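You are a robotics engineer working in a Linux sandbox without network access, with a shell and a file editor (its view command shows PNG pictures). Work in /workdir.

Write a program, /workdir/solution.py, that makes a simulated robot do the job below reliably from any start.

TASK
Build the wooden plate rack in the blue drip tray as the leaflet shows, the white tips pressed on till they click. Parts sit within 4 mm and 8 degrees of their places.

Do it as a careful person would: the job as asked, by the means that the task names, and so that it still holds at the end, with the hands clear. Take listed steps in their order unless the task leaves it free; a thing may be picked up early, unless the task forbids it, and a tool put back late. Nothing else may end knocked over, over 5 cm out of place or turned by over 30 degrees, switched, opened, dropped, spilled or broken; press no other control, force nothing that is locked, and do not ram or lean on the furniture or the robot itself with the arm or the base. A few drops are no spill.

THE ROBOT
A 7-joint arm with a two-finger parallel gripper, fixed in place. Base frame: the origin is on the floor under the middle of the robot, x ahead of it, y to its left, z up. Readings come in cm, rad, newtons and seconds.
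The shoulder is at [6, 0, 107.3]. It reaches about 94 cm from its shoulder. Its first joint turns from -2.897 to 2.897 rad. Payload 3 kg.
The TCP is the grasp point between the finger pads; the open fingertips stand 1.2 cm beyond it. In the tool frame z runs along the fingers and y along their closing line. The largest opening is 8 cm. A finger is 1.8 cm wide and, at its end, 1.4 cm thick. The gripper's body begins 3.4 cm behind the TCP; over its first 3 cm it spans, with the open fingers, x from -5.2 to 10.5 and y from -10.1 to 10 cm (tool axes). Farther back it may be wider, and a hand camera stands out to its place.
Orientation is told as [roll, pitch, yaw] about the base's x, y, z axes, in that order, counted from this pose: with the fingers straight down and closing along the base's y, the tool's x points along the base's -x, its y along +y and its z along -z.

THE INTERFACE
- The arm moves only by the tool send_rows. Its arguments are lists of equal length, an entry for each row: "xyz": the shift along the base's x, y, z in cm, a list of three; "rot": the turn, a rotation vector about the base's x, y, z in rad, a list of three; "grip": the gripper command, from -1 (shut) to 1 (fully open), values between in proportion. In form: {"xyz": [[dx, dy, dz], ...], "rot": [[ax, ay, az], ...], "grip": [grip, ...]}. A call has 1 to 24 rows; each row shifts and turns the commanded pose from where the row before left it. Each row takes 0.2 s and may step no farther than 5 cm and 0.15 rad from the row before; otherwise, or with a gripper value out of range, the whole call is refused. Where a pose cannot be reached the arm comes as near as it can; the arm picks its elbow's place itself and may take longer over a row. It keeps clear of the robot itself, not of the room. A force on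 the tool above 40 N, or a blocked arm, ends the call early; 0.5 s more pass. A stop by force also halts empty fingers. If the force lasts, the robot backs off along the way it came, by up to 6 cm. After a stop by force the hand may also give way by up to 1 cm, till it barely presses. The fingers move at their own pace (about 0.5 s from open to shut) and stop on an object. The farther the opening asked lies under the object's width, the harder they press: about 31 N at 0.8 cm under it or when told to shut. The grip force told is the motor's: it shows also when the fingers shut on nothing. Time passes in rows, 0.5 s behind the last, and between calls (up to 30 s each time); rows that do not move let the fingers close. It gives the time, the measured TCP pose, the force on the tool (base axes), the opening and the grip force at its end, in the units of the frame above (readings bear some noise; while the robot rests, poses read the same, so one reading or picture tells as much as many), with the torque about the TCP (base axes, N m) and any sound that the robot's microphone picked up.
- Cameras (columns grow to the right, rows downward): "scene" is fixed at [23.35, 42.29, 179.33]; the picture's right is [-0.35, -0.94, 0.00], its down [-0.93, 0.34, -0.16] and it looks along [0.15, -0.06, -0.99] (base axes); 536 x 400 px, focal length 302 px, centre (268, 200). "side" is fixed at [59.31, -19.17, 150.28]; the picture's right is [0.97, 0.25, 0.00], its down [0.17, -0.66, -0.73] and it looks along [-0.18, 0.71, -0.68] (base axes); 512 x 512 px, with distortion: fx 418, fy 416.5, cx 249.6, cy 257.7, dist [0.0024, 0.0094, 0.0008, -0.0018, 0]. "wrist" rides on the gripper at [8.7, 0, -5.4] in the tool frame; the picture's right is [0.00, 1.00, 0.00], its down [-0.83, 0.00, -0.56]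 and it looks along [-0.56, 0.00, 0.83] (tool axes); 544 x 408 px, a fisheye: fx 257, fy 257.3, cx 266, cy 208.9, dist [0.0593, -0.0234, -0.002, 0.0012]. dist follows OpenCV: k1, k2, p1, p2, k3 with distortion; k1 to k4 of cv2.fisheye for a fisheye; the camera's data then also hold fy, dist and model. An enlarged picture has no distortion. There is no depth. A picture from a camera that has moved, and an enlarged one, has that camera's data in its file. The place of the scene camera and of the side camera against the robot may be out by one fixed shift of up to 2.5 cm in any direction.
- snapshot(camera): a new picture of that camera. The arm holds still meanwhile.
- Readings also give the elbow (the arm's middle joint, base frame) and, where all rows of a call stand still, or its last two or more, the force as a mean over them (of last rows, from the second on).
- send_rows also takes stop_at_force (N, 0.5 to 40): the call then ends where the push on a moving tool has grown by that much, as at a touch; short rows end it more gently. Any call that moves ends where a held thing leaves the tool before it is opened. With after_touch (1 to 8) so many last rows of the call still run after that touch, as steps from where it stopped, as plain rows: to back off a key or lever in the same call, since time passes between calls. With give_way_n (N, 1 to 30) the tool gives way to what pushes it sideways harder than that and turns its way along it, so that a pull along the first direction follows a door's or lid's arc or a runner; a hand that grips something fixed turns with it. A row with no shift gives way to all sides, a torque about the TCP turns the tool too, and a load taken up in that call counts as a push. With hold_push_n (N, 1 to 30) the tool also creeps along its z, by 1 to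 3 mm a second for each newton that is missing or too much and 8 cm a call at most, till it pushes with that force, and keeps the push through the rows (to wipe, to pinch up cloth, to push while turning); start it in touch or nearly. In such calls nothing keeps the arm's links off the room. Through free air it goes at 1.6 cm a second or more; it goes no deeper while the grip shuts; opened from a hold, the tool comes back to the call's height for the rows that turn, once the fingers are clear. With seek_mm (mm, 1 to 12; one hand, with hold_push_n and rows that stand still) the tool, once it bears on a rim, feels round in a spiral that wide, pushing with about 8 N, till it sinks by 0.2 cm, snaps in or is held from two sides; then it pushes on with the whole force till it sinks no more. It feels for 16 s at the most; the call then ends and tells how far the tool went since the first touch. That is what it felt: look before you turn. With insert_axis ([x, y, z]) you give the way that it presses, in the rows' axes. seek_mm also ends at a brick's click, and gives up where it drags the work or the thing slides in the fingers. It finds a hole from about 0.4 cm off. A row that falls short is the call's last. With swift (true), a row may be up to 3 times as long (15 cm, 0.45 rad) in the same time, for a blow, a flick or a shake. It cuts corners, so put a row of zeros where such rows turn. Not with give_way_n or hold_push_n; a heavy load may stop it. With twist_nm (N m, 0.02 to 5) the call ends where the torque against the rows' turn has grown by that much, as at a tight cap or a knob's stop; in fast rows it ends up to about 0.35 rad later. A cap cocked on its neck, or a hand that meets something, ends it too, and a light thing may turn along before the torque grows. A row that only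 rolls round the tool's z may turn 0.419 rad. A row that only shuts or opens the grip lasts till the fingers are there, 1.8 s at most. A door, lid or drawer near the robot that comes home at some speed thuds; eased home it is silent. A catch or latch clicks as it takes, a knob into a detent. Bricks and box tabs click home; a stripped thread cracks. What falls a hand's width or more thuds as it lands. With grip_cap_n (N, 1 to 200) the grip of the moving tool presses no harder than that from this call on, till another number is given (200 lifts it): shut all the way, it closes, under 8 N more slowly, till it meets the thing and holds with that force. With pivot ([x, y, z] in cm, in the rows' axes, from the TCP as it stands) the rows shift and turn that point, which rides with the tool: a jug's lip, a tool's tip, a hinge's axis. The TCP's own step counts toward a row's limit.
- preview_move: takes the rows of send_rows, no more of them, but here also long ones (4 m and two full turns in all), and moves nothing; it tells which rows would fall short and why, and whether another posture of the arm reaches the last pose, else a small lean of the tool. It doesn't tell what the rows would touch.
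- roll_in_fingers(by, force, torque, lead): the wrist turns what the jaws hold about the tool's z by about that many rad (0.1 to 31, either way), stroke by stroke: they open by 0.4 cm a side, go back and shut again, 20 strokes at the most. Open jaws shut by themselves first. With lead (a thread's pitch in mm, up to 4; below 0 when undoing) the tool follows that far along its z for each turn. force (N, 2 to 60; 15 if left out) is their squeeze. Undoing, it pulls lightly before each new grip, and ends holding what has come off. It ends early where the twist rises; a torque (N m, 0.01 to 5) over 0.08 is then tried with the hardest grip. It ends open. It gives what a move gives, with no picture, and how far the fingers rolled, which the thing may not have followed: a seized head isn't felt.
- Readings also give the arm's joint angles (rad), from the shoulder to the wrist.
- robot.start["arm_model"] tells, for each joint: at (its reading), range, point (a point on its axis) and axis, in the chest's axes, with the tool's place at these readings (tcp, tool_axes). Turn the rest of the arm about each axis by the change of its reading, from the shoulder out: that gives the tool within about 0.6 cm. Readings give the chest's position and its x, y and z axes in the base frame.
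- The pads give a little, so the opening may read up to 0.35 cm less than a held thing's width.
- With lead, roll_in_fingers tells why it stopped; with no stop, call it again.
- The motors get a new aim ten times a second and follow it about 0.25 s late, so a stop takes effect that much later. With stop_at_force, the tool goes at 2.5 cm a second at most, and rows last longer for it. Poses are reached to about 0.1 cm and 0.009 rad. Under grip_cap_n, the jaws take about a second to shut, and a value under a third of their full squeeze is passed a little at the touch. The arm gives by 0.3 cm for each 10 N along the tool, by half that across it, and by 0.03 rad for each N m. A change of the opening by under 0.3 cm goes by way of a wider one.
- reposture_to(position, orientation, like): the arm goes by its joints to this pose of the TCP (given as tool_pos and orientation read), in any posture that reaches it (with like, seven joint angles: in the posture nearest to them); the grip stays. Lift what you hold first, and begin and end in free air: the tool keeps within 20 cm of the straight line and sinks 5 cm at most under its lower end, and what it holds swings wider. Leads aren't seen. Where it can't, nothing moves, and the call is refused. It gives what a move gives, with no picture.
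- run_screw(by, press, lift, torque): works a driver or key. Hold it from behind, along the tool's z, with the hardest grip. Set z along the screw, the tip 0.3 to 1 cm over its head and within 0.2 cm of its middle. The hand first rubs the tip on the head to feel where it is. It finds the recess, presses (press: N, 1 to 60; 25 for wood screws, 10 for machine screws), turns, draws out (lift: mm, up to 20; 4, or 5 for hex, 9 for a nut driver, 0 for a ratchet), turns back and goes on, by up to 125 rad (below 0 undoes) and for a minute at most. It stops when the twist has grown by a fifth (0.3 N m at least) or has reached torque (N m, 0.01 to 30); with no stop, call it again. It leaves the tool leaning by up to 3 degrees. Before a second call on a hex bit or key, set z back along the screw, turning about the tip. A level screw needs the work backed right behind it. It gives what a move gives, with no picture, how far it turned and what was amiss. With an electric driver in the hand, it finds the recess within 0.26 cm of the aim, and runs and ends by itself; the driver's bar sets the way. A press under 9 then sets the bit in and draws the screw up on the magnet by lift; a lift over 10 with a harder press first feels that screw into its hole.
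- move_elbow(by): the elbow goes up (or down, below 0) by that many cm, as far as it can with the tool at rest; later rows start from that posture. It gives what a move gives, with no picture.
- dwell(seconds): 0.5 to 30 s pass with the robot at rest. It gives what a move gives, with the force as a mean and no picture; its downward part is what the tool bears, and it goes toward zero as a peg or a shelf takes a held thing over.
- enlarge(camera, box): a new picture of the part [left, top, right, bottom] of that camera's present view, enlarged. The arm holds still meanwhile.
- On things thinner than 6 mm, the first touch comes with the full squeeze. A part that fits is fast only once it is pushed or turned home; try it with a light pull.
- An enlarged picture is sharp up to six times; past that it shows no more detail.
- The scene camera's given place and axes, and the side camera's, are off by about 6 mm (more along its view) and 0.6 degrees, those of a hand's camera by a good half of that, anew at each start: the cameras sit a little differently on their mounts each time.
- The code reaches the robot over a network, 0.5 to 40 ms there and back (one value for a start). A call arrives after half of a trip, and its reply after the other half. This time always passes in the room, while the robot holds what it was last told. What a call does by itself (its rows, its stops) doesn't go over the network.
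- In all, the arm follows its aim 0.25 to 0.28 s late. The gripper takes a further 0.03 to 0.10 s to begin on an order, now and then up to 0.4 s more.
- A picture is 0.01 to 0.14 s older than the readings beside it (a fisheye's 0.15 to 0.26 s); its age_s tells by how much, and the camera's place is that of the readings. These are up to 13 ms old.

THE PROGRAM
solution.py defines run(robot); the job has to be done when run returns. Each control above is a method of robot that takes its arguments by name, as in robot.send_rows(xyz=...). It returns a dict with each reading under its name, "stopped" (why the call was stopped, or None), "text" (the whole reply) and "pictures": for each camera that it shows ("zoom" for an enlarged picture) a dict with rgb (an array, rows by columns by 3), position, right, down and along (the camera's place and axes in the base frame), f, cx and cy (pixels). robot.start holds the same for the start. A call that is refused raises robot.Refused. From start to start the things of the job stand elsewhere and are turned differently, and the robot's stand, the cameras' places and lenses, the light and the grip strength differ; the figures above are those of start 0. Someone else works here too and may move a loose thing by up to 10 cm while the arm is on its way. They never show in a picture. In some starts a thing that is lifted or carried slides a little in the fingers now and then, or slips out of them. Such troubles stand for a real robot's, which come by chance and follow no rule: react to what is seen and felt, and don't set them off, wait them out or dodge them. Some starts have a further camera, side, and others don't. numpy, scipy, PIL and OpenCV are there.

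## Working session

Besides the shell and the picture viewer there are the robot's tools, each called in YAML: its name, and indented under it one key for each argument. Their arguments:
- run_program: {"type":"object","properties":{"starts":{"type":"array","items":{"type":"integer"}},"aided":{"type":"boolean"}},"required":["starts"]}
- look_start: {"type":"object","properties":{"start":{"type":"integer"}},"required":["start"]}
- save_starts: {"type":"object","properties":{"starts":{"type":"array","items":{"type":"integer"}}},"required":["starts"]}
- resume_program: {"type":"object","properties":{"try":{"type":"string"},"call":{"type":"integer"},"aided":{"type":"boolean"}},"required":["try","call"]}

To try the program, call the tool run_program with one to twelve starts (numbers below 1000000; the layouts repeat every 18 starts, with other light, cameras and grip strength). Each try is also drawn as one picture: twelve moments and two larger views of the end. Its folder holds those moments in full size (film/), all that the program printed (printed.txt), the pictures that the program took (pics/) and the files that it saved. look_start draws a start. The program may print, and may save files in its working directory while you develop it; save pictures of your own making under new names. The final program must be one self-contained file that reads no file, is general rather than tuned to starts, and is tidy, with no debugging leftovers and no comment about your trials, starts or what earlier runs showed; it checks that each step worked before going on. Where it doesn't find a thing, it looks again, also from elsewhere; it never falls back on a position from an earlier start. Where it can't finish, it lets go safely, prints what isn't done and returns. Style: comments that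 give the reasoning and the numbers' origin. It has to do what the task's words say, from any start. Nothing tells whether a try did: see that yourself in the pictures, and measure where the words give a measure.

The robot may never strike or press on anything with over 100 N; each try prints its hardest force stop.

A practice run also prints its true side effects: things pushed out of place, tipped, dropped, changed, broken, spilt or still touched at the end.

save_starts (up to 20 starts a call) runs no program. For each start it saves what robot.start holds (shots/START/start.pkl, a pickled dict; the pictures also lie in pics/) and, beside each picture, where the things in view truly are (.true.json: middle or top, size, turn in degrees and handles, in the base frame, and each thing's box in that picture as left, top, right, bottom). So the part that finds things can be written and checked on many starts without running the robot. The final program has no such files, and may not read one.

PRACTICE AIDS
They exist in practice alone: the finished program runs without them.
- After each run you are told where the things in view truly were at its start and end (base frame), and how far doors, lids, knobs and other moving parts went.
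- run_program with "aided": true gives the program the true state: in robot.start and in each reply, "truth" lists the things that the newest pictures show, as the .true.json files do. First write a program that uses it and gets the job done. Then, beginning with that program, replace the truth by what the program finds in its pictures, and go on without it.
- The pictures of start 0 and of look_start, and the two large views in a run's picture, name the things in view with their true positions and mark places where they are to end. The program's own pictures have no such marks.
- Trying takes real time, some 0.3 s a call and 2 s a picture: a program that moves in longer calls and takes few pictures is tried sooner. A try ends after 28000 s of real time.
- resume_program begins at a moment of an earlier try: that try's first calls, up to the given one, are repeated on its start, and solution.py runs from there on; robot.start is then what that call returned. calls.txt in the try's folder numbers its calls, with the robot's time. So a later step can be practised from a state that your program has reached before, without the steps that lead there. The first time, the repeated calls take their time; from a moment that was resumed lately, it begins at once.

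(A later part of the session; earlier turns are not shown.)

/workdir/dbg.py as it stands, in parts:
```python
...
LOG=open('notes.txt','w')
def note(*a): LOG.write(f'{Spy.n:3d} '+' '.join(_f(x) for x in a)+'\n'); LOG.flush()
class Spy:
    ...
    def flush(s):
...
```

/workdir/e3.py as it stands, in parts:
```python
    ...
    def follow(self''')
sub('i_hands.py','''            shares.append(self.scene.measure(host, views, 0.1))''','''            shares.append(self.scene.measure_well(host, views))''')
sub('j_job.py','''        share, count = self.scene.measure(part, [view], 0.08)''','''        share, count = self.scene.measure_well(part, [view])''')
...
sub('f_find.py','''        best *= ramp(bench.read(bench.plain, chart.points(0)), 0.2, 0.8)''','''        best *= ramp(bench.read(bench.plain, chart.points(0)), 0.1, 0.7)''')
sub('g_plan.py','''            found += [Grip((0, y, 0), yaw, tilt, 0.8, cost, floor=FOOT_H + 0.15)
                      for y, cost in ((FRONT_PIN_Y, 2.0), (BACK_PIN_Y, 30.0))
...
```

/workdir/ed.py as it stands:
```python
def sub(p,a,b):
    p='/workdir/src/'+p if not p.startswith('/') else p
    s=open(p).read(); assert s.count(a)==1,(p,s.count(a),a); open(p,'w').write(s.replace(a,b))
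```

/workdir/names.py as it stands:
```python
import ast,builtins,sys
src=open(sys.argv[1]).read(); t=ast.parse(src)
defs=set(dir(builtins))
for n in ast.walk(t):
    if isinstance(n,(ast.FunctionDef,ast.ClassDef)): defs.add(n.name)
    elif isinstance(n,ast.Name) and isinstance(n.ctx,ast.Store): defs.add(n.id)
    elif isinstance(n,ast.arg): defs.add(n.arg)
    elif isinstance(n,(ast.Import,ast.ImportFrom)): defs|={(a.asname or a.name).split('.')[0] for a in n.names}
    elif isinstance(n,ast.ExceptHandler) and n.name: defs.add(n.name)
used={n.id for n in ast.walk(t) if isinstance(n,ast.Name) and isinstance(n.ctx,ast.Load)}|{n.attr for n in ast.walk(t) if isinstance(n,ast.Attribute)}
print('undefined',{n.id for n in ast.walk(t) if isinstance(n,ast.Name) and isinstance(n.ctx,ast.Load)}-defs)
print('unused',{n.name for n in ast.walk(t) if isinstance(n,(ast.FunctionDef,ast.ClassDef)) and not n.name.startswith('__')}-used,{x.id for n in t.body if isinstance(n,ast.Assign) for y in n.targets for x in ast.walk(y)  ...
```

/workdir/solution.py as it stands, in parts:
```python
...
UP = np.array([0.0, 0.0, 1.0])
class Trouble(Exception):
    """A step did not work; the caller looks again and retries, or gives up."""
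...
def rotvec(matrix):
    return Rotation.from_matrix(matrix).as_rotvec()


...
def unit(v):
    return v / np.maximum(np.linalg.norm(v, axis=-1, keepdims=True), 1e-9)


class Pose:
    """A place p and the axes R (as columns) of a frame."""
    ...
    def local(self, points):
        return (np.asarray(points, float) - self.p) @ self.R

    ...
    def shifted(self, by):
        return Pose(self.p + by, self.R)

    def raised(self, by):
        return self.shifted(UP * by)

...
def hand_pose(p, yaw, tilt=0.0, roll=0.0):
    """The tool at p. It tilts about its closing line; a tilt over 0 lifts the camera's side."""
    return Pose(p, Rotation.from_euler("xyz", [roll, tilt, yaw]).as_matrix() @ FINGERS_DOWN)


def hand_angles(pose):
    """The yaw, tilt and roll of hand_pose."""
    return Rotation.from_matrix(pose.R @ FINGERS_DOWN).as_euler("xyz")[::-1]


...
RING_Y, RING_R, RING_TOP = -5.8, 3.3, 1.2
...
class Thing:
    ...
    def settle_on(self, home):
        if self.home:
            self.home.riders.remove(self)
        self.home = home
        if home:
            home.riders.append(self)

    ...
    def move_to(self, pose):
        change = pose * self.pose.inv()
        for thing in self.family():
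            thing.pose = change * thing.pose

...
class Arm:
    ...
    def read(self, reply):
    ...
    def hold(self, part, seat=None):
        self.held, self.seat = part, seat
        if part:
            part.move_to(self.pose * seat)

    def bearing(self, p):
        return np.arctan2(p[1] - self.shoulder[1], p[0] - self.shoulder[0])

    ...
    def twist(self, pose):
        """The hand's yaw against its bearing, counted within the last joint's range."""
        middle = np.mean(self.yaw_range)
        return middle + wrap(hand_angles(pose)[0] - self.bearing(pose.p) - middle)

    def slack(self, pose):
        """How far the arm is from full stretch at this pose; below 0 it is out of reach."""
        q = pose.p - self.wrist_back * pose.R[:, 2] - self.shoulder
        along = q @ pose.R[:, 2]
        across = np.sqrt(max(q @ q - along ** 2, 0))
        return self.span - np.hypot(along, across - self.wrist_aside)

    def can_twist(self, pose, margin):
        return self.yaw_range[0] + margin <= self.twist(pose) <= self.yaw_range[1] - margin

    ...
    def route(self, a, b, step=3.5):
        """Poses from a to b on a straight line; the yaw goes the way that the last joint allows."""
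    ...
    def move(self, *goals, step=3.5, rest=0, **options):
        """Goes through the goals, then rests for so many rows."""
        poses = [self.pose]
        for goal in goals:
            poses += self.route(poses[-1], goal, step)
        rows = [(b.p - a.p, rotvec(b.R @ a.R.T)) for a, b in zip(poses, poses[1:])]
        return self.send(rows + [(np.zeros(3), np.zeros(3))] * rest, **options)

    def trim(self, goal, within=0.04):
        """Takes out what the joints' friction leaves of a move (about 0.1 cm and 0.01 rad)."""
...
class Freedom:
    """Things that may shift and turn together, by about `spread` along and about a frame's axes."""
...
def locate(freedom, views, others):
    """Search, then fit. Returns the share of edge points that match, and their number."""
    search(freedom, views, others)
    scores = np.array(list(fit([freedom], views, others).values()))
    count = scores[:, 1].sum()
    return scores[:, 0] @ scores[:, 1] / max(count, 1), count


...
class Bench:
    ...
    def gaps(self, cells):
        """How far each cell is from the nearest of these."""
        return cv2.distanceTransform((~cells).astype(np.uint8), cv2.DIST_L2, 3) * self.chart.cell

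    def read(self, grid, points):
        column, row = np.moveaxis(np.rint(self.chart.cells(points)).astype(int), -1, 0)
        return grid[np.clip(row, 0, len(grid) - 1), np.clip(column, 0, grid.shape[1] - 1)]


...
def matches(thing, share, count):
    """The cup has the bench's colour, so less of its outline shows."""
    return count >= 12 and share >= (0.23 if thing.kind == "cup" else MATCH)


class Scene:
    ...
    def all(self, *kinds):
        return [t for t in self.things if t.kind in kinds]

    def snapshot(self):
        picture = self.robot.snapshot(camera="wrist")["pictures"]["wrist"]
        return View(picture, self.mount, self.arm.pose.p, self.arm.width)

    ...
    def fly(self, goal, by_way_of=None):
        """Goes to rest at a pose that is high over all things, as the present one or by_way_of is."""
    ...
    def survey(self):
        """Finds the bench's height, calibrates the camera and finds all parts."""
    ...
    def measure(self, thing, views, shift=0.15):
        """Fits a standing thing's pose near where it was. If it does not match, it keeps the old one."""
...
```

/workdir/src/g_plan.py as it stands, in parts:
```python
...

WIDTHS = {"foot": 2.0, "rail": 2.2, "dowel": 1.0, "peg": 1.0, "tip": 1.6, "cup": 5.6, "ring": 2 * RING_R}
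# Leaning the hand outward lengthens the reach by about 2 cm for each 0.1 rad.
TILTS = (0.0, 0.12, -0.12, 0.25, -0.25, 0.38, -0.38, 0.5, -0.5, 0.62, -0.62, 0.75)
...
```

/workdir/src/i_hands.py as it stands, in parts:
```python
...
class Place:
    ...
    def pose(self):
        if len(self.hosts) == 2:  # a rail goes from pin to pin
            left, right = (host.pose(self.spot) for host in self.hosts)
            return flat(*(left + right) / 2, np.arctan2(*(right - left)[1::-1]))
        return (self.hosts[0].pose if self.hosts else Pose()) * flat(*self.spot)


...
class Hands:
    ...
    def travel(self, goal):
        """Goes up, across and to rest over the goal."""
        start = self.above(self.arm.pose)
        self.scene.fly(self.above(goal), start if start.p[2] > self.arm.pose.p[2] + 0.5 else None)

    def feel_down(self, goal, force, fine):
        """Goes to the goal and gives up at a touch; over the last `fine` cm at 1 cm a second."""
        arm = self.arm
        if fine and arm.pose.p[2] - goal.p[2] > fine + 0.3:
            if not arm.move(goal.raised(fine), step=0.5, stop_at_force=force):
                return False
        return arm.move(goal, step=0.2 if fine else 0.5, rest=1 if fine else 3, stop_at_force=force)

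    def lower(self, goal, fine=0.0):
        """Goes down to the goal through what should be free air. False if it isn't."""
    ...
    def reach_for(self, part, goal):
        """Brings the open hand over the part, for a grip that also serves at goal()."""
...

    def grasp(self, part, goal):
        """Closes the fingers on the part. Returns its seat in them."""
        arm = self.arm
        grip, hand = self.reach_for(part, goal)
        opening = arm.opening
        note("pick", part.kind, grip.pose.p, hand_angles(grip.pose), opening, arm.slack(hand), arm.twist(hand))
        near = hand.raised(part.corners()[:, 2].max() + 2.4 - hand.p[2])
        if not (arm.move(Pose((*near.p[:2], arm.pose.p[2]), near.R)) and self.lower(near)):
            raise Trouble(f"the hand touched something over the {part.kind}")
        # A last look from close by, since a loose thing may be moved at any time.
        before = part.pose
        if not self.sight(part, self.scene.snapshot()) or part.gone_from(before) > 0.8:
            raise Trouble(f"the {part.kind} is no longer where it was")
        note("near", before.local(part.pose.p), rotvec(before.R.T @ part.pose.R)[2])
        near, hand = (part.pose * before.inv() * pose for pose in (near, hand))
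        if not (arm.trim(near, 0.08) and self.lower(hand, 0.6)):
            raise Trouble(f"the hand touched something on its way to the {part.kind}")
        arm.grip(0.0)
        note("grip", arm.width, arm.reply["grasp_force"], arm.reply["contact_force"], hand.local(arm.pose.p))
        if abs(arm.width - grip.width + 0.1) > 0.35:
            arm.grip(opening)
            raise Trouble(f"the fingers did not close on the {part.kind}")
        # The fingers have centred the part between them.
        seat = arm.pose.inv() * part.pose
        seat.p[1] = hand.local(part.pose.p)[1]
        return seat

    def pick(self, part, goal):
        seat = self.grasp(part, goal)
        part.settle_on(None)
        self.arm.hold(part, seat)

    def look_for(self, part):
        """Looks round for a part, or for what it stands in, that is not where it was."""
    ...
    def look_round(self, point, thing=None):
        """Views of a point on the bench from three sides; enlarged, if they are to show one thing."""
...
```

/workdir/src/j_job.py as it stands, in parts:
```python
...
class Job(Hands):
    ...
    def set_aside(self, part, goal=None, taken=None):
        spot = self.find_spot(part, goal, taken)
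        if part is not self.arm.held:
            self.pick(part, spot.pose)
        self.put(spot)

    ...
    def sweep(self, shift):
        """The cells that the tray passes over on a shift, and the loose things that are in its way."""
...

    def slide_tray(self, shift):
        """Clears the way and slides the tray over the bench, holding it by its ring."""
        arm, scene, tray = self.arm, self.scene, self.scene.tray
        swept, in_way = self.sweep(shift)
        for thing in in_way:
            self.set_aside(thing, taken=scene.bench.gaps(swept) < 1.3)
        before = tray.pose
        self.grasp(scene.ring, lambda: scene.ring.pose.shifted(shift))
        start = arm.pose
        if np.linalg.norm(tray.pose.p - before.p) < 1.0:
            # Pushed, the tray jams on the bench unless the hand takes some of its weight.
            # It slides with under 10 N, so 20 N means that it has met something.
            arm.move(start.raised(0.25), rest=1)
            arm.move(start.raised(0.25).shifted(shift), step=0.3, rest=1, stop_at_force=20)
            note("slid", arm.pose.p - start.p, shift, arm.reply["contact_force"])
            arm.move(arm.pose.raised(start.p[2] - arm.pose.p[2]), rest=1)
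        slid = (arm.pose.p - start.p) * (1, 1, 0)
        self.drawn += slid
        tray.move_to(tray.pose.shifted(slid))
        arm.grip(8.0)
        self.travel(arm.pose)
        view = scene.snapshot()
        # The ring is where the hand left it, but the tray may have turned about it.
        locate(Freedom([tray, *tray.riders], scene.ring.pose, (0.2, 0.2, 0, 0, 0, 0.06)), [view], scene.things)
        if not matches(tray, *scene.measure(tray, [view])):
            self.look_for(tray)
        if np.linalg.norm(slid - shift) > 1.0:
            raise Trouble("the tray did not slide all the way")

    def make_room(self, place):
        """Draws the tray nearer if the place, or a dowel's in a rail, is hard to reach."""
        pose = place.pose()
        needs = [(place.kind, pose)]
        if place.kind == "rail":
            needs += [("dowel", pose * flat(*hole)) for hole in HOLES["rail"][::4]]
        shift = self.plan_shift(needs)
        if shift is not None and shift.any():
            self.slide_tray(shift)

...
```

View /tmp/m.png

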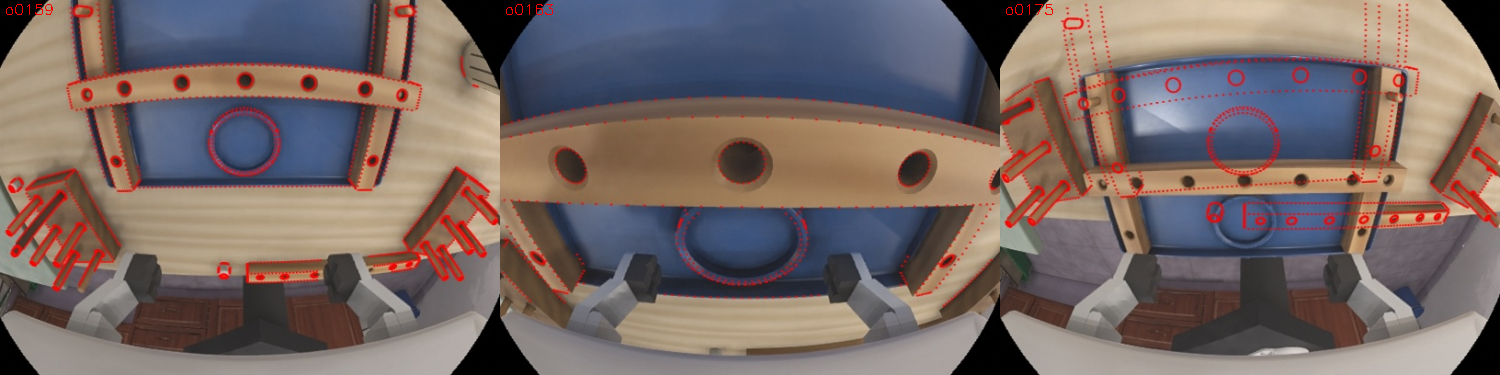

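```bash
cd /workdir; cat > e_.py <<'E'
from ed import sub
sub('g_plan.py','''"cup": 5.6, "ring": 2 * RING_R}''','''"cup": 5.6,
          "ring": 0.4}  # the fingers go inside the ring, which takes them up to 2.2 apart''')
sub('i_hands.py','''    def grasp(self, part, goal):
        """Closes the fingers on the part. Returns its seat in them."""
        arm = self.arm
        grip, hand = self.reach_for(part, goal)
        opening = arm.opening
        note("pick", part.kind, grip.pose.p, hand_angles(grip.pose), opening, arm.slack(hand), arm.twist(hand))
''','''    def approach(self, part, goal):
        """Brings the fingers to the part. Returns the grip and the hand's pose for it."""
        arm = self.arm
        grip, hand = self.reach_for(part, goal)
        note("pick", part.kind, grip.pose.p, hand_angles(grip.pose), arm.opening, arm.slack(hand), arm.twist(hand))
''')
sub('i_hands.py','''on its way to the {part.kind}")
        arm.grip(0.0)
''','''on its way to the {part.kind}")
        return grip, hand

    def pick(self, part, goal):
        arm = self.arm
        grip, hand = self.approach(part, goal)
        opening = arm.opening
        arm.grip(0.0)
''')
sub('i_hands.py','''        return seat

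    def pick(self, part, goal):
        seat = self.grasp(part, goal)
        part.settle_on(None)
        self.arm.hold(part, seat)
''','''        part.settle_on(None)
        arm.hold(part, seat)
''')
s=open('src/j_job.py').read()
a=s.index('    def slide_tray'); b=s.index('    def make_room')
s=s[:a]+'''    def slide_tray(self, shift):
        """Clears the way and slides the tray over the bench, with the fingertips inside its ring.

        Squeezed from outside, the round ring could shoot out of the fingers.
        """
        arm, scene, tray = self.arm, self.scene, self.scene.tray
        swept, in_way = self.sweep(shift)
        for thing in in_way:
            self.set_aside(thing, taken=scene.bench.gaps(swept) < 1.3)
        before = tray.pose
        _, start = self.approach(scene.ring, lambda: scene.ring.pose.shifted(shift))
        if np.linalg.norm(tray.pose.p - before.p) > 1.0:
            raise Trouble("the tray is no longer where it was")
        play = 0.6 * unit(shift)  # of the fingers in the ring
        # The laden tray slides with under 10 N, so 20 N means that it has met something.
        arm.move(start.shifted(shift + play), step=0.3, rest=1, stop_at_force=20)
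        note("slid", arm.pose.p - start.p, shift, arm.reply["contact_force"])
        arm.move(arm.pose.shifted(-play), rest=1)
        slid = (arm.pose.p - start.p) * (1, 1, 0)
        self.drawn += slid
        tray.move_to(tray.pose.shifted(slid))
        self.travel(arm.pose)
        view = scene.snapshot()
        # The ring is about where the hand left it, but the tray may have turned about it.
        old = tray.pose
        locate(Freedom([tray, *tray.riders], scene.ring.pose, (0.4, 0.4, 0, 0, 0, 0.06)), [view], scene.things)
        if not matches(tray, *scene.measure(tray, [view])):
            self.look_for(tray)
        note("tray after", old.local(tray.pose.p), tray.pose.yaw - old.yaw)
        if np.linalg.norm(slid - shift) > 1.0:
            raise Trouble("the tray did not slide all the way")

'''+s[b:]
open('src/j_job.py','w').write(s)
E
python3 e_.py; cat > x1.py <<'E'

def run(robot):
    spy=Spy(robot); job=Spy.job=Job(spy); arm,sc=job.arm,job.scene
    sc.survey(); top=sc.bench.top
    def prev(goal):
        poses=[arm.pose]+arm.route(arm.pose,goal.raised(12),60)[2::3]+[goal.raised(12),goal]
        poses=poses[:1]+poses[1:][-24:]
        rows=[(b.p-a.p,rotvec(b.R@a.R.T)) for a,b in zip(poses,poses[1:])]
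        return robot.preview_move(xyz=[[float(v) for v in r[0]] for r in rows],rot=[[float(v) for v in r[1]] for r in rows],grip=[0.0]*len(rows))
    b=arm.bearing(sc.tray.pose.p); u=np.array([np.cos(b),np.sin(b),0])
    sc.fly(hand_pose(arm.shoulder*(1,1,0)+60*u+UP*(top+22),b+1.0,0))
    out={}
    for tilt,z in ((-.85,7.7),(1.2,7.7),(.72,1.6),(-.37,1.6)):
        for r in (48,62,76):
            for tw in np.arange(-2.0,4.2,.5):
                g=hand_pose(arm.shoulder*(1,1,0)+r*u+UP*(top+z),b+tw,tilt)
                if not arm.can_twist(g,0.0): continue
                try: t=prev(g); t={k:v for k,v in t.items()}
                except Exception as e: t={'text':'REF '+str(e)}
                out[tilt,r,round(tw,1)]=(arm.slack(g),t)
    pickle.dump((arm.yaw_range,out),open('prev.pkl','wb'))
    try:
        for part,d in ((sc.all('rail')[0],0.9),(sc.all('foot')[0],0.8),(sc.all('rail')[1],0.6)):
            middle,half,_=part.solids[0]; k=half.argmax(); axis=part.pose.R[:,k]; w=half[1-k]; h=2*half[2]
            job.set_aside(part)
            best=None
            for s in (1,-1):
                way=s*np.cross(axis:=part.pose.R[:,k],UP); c=part.pose((0,-2.5*k,0)); pivot=c+way*w
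                gap=sc.bench.read(sc.bench.room,pivot+way*4)
                if best is None or gap>best[0]: best=gap,way,pivot
            _,way,pivot=best
            yaw=np.arctan2(way[1],way[0]); hs=[hand_pose(pivot,yaw+t) for t in (0,np.pi)]; R=min(hs,key=lambda p:abs(arm.twist(p)-.5)).R
            def at(a): return Pose(pivot+way*(h*np.sin(a)-d*np.cos(a)+0.9)+UP*(h*np.cos(a)+d*np.sin(a)+1.2),R)
            arm.opening=0.0; job.travel(at(0)); job.lower(at(0).raised(.6)); arm.trim(at(0).raised(.6))
            job.feel_down(at(0).raised(-.5),2.5,9); off=arm.pose.p[2]-at(0).p[2]; note('touch',off,arm.reply['contact_force'])
            sc.snapshot()
            for k2 in range(4):
                arm.move(*[at(a).raised(off-.12) for a in (np.arange(1,4)+3*k2)*.1],rest=0); note('roll',part.kind,k2,arm.reply['contact_force'],arm.pose.p-at(.3*k2+.3).p); sc.snapshot()
            job.travel(arm.pose); job.look_round(part.pose.p)
        job.slide_tray(-sc.tray.pose.R[:,1]*2); job.slide_tray(sc.tray.pose.R[:,1]*2)
    except Exception: traceback.print_exc(limit=-3,file=LOG); print(traceback.format_exc(limit=-1))
    spy.flush(); pickle.dump(Spy.recs,open('recs.pkl','wb')); LOG.flush()
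E
cat src/*.py dbg.py x1.py > solution.py; python3 names.py solution.py
```

```text
undefined set()
unused set() set()
```

run_program:
  starts: [1]

```text
start 1: the program ran to its end; ended at 403 s after 352 calls; force stops 0; side effects: none; picture: runs/020_start1/film.png
truly, at the start (base frame, cm): blue drip tray middle [46.1, 55.4, 74.8], turned -49.0 degrees; rack foot middle [32.5, 71.9, 76.0], turned 134.0 degrees; rack rail middle [19.8, 49.7, 75.0], turned 136.0 degrees; pale dowel middle [10.8, 75.0, 78.8], turned -58.0 degrees; pale dowel middle [13.5, 70.8, 78.8], turned -58.0 degrees; pale dowel middle [15.1, 77.7, 78.8], turned -58.0 degrees; pale dowel middle [17.7, 73.5, 78.8], turned -58.0 degrees; pale dowel middle [19.3, 80.4, 78.8], turned -58.0 degrees; dark peg middle [22.0, 76.2, 80.5], turned -58.0 degrees; rack foot middle [68.5, 40.3, 76.0], turned -38.0 degrees; rack rail middle [29.3, 48.6, 75.0], turned -41.0 degrees; pale dowel middle [47.7, 27.8, 78.8], turned -46.0 degrees; pale dowel middle [51.2, 24.2, 78.8], turned -46.0 degrees; pale dowel middle [51.3, 31.3, 78.8], turned -46.0 degrees; pale dowel middle [54.8, 27.7, 78.8], turned -46.0 degrees; pale dowel middle [54.9, 34.8, 78.8], turned -46.0 degrees
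truly, at the end (base frame, cm): blue drip tray middle [46.2, 55.4, 74.8], turned -47.0 degrees; rack foot middle [30.0, 67.6, 76.0], turned -49.0 degrees; rack rail middle [19.2, 50.7, 75.0], turned 139.0 degrees; pale dowel middle [10.8, 75.0, 78.8], turned -58.0 degrees; pale dowel middle [13.5, 70.8, 78.8], turned -58.0 degrees; pale dowel middle [15.1, 77.7, 78.8], turned -58.0 degrees; pale dowel middle [17.7, 73.5, 78.8], turned -58.0 degrees; pale dowel middle [19.3, 80.4, 78.8], turned -58.0 degrees; dark peg middle [22.0, 76.2, 80.5], turned -58.0 degrees; rack foot middle [68.5, 40.3, 76.0], turned -38.0 degrees; rack rail middle [24.7, 54.1, 75.0], turned -49.0 degrees; pale dowel middle [47.7, 27.8, 78.8], turned -46.0 degrees; pale dowel middle [51.2, 24.2, 78.8], turned -46.0 degrees; pale dowel middle [51.3, 31.3, 78.8], turned -46.0 degrees; pale dowel middle [54.8, 27.7, 78.8], turned -46.0 degrees; pale dowel middle [54.9, 34.8, 78.8], turned -46.0 degrees
```

```bash
cd /workdir; ls; wc -l src/*.py; cat runs/020_start1/notes.txt | head -80; ls runs/020_start1 runs/020_start1/film | head -80
```

```text
ba0.py
base.py
d1.py
dbg.py
drop.py
e1.py
e2.py
e3.py
e_.py
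ed.py
g1.py
g2.py
g3.py
g4.py
g5.py
lab.py
m0.npy
mont.py
names.py
old
ov.py
p1.py
p2.py
p3.py
pics
q.py
runs
shots
solution.py
src
st.py
start0
t1.py
t10.py
t11.py
t12.py
t13.py
t14.py
t15.py
t16.py
t2.py
t3.py
t4.py
t5.py
t6.py
t7.py
t8.py
t9.py
x1.py
  113 src/a_head.py
  247 src/b_shapes.py
  117 src/c_arm.py
  143 src/d_view.py
  189 src/e_fit.py
  152 src/f_find.py
  123 src/g_plan.py
  313 src/h_eyes.py
  346 src/i_hands.py
  302 src/j_job.py
 2045 total
 12 tray ((0.78 73.69) (0.78 73.69) (0.78 73.69) (0.48 73.32) (0.78 73.69)) [0.45 -0.24 -0.55 -0.003 -0.011 0.000]
 12 find leaflet 0.68
 12 find stand 0.55
 12 find stand 0.46
 12 find rail 0.68
 12 find rail 0.62
 12 find foot 0.50
 12 find foot 0.24
 12 find cup 0.50
 20 scan foot 136.65 -4.54
 20 scan foot -22.19 50.27
 20 find tip 0.45
 22 confirm tip [8.20 69.46 74.01] 0.75 67.00
 22 find tip 0.40
 24 confirm tip [39.61 30.56 74.01] 0.74 68.00
 25 spot rail (1.58 2.14 5.64 2.68)
 27 scan rail 51.09 19.95
 27 sight rail 0.77 289.00
 27 pick rail [0.000 0.000 1.55] [0.000 0.000 0.000] 3.40 27.77 1.07
 31 scan rail 46.90 23.84
 31 sight rail 0.75 242.00
 31 near [-0.028 -0.015 0.000] 0.00
 34 grip 2.18 22.40 (-0.40 0.30 -0.40) [0.11 0.037 0.085]
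 40 seat rail ((0.80 [-0.010 -0.003 -0.014] -0.00) (0.80 [-0.010 -0.003 -0.014] -0.00)) 154.00
 43 mouth [0.022 0.036 0.026] [-0.002 0.000 -0.003] (0.60 0.30 -0.60)
 44 down 4 [0.002 -0.031 0.004] (-0.70 0.50 0.60) [-0.002 0.000 -0.001]
 52 touch 0.01 (0.30 -0.90 0.60)
 54 roll rail 0 (0.00 -1.20 1.50) [-0.028 0.018 -0.12]
 56 roll rail 1 (0.20 -1.30 3.20) [-0.029 0.005 -0.13]
 58 roll rail 2 (0.30 0.30 0.20) [0.032 0.038 -0.15]
 60 roll rail 3 (0.50 0.00 0.30) [-0.037 -0.012 -0.11]
 69 spot foot (4.55 4.67 5.62 5.84)
 72 scan foot 41.85 -2.49
 72 sight foot 0.77 254.00
 72 pick foot [0.000 0.50 3.75] [-2.36 0.000 0.000] 2.60 4.02 -1.24
 75 scan foot 52.73 16.61
 75 sight foot 0.77 220.00
 75 near [-0.005 -0.019 0.000] -0.00
 79 grip 0.75 22.10 (-0.40 0.30 0.30) [-0.11 0.080 0.055]
 82 scan rail 38.02 5.65
 86 seat foot ((0.81 [0.014 -0.014 0.009] -0.00) (0.81 [0.014 -0.014 0.009] -0.00)) 170.00
 90 mouth [-0.029 -0.049 -0.031] [-0.001 0.000 -0.003] (0.60 -0.90 -0.30)
 91 down 4 [0.014 -0.12 -0.019] (0.20 -0.50 0.00) [-0.001 0.000 -0.003]
 99 touch 0.02 (-0.20 0.10 0.20)
101 roll foot 0 (-0.70 -0.70 0.30) [-0.026 0.10 -0.10]
103 roll foot 1 (-0.10 -0.60 -1.00) [0.069 -0.023 -0.16]
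105 roll foot 2 (0.40 0.10 0.20) [0.014 0.024 -0.073]
107 roll foot 3 (-0.70 -0.10 0.20) [-0.15 -0.11 -0.15]
116 spot rail (1.83 2.36 2.82 4.32)
118 scan rail 51.45 16.02
118 sight rail 0.79 286.00
118 pick rail [0.000 0.000 1.55] [0.000 0.000 0.000] 4.00 25.51 1.31
122 scan rail 44.21 21.25
122 sight rail 0.75 228.00
122 near [0.000 -0.053 0.000] 0.00
127 grip 2.18 21.90 (0.50 -0.50 0.00) [0.057 -0.012 -0.035]
133 seat rail ((0.82 [-0.022 -0.004 0.000] -0.00) (0.82 [-0.022 -0.004 0.000] -0.00)) 157.00
136 mouth [-0.013 -0.008 -0.050] [0.001 0.001 0.005] (0.20 0.50 -1.20)
137 down 4 [0.016 -0.055 -0.010] (0.20 -0.30 -1.10) [0.001 0.001 0.005]
144 touch 0.02 (-1.50 0.40 0.00)
146 roll rail 0 (-0.10 0.00 0.10) [0.088 -0.013 -0.013]
148 roll rail 1 (-0.60 0.00 -0.70) [-0.008 0.054 -0.24]
150 roll rail 2 (-0.40 0.10 -0.60) [-0.076 -0.088 -0.038]
152 roll rail 3 (-1.10 0.70 0.40) [0.015 0.081 -0.13]
161 spot rail (3.41 1.17 5.49 5.34)
163 scan rail -11.14 -14.27
163 sight rail 0.79 289.00
163 pick rail [0.000 0.000 1.55] [0.000 0.000 0.000] 4.00 24.08 1.31
167 scan rail 44.35 21.54
167 sight rail 0.72 242.00
167 near [-0.017 -0.050 -0.000] 0.00
171 grip 2.17 22.50 (-1.00 -0.40 -0.30) [-0.011 -0.058 -0.005]
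177 seat rail ((0.82 [-0.034 -0.004 0.010] -0.00) (0.82 [-0.034 -0.004 0.010] -0.00)) 153.00
180 mouth [0.021 0.055 -0.040] [0.003 -0.004 -0.001] (0.40 0.50 -0.70)
181 down 4 [-0.018 -0.012 0.010] (0.20 -0.30 0.00) [-0.001 0.004 -0.001]
185 sight ring 0.47 169.00
185 pick ring [0.000 0.000 1.78] [0.000 0.000 0.000] 2.20 16.88 0.02
189 sight ring 0.60 98.00
189 near [-0.018 -0.050 0.000] -0.00
193 slid [-1.73 -1.55 0.11] [-1.50 -1.32 -0.000] (3.90 2.00 2.70)
runs/020_start1:
calls.txt
film
film.png
notes.txt
o0002.jpg
o0004.jpg
o0006.jpg
o0008.jpg
o0010.jpg
o0012.jpg
o0014.jpg
o0016.jpg
o0018.jpg
o0020.jpg
o0022.jpg
o0024.jpg
o0027.jpg
o0031.jpg
o0036.jpg
o0040.jpg
o0053.jpg
o0055.jpg
o0057.jpg
o0059.jpg
o0061.jpg
o0065.jpg
o0067.jpg
o0069.jpg
o0072.jpg
o0075.jpg
o0082.jpg
o0086.jpg
o0100.jpg
o0102.jpg
o0104.jpg
o0106.jpg
o0108.jpg
o0112.jpg
o0114.jpg
o0116.jpg
o0118.jpg
o0122.jpg
o0129.jpg
o0133.jpg
o0145.jpg
o0147.jpg
o0149.jpg
o0151.jpg
o0153.jpg
o0157.jpg
o0159.jpg
o0161.jpg
o0163.jpg
o0167.jpg
o0173.jpg
o0177.jpg
o0185.jpg
o0189.jpg
o0196.jpg
o0198.jpg
o0202.jpg
o0208.jpg
pics
prev.pkl
printed.txt
recs.pkl
solution.py

runs/020_start1/film:
00_0s.png
01_19s.png
02_79s.png
03_99s.png
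04_120s.png
05_142s.png
06_171s.png
07_205s.png
08_243s.png
09_298s.png
```

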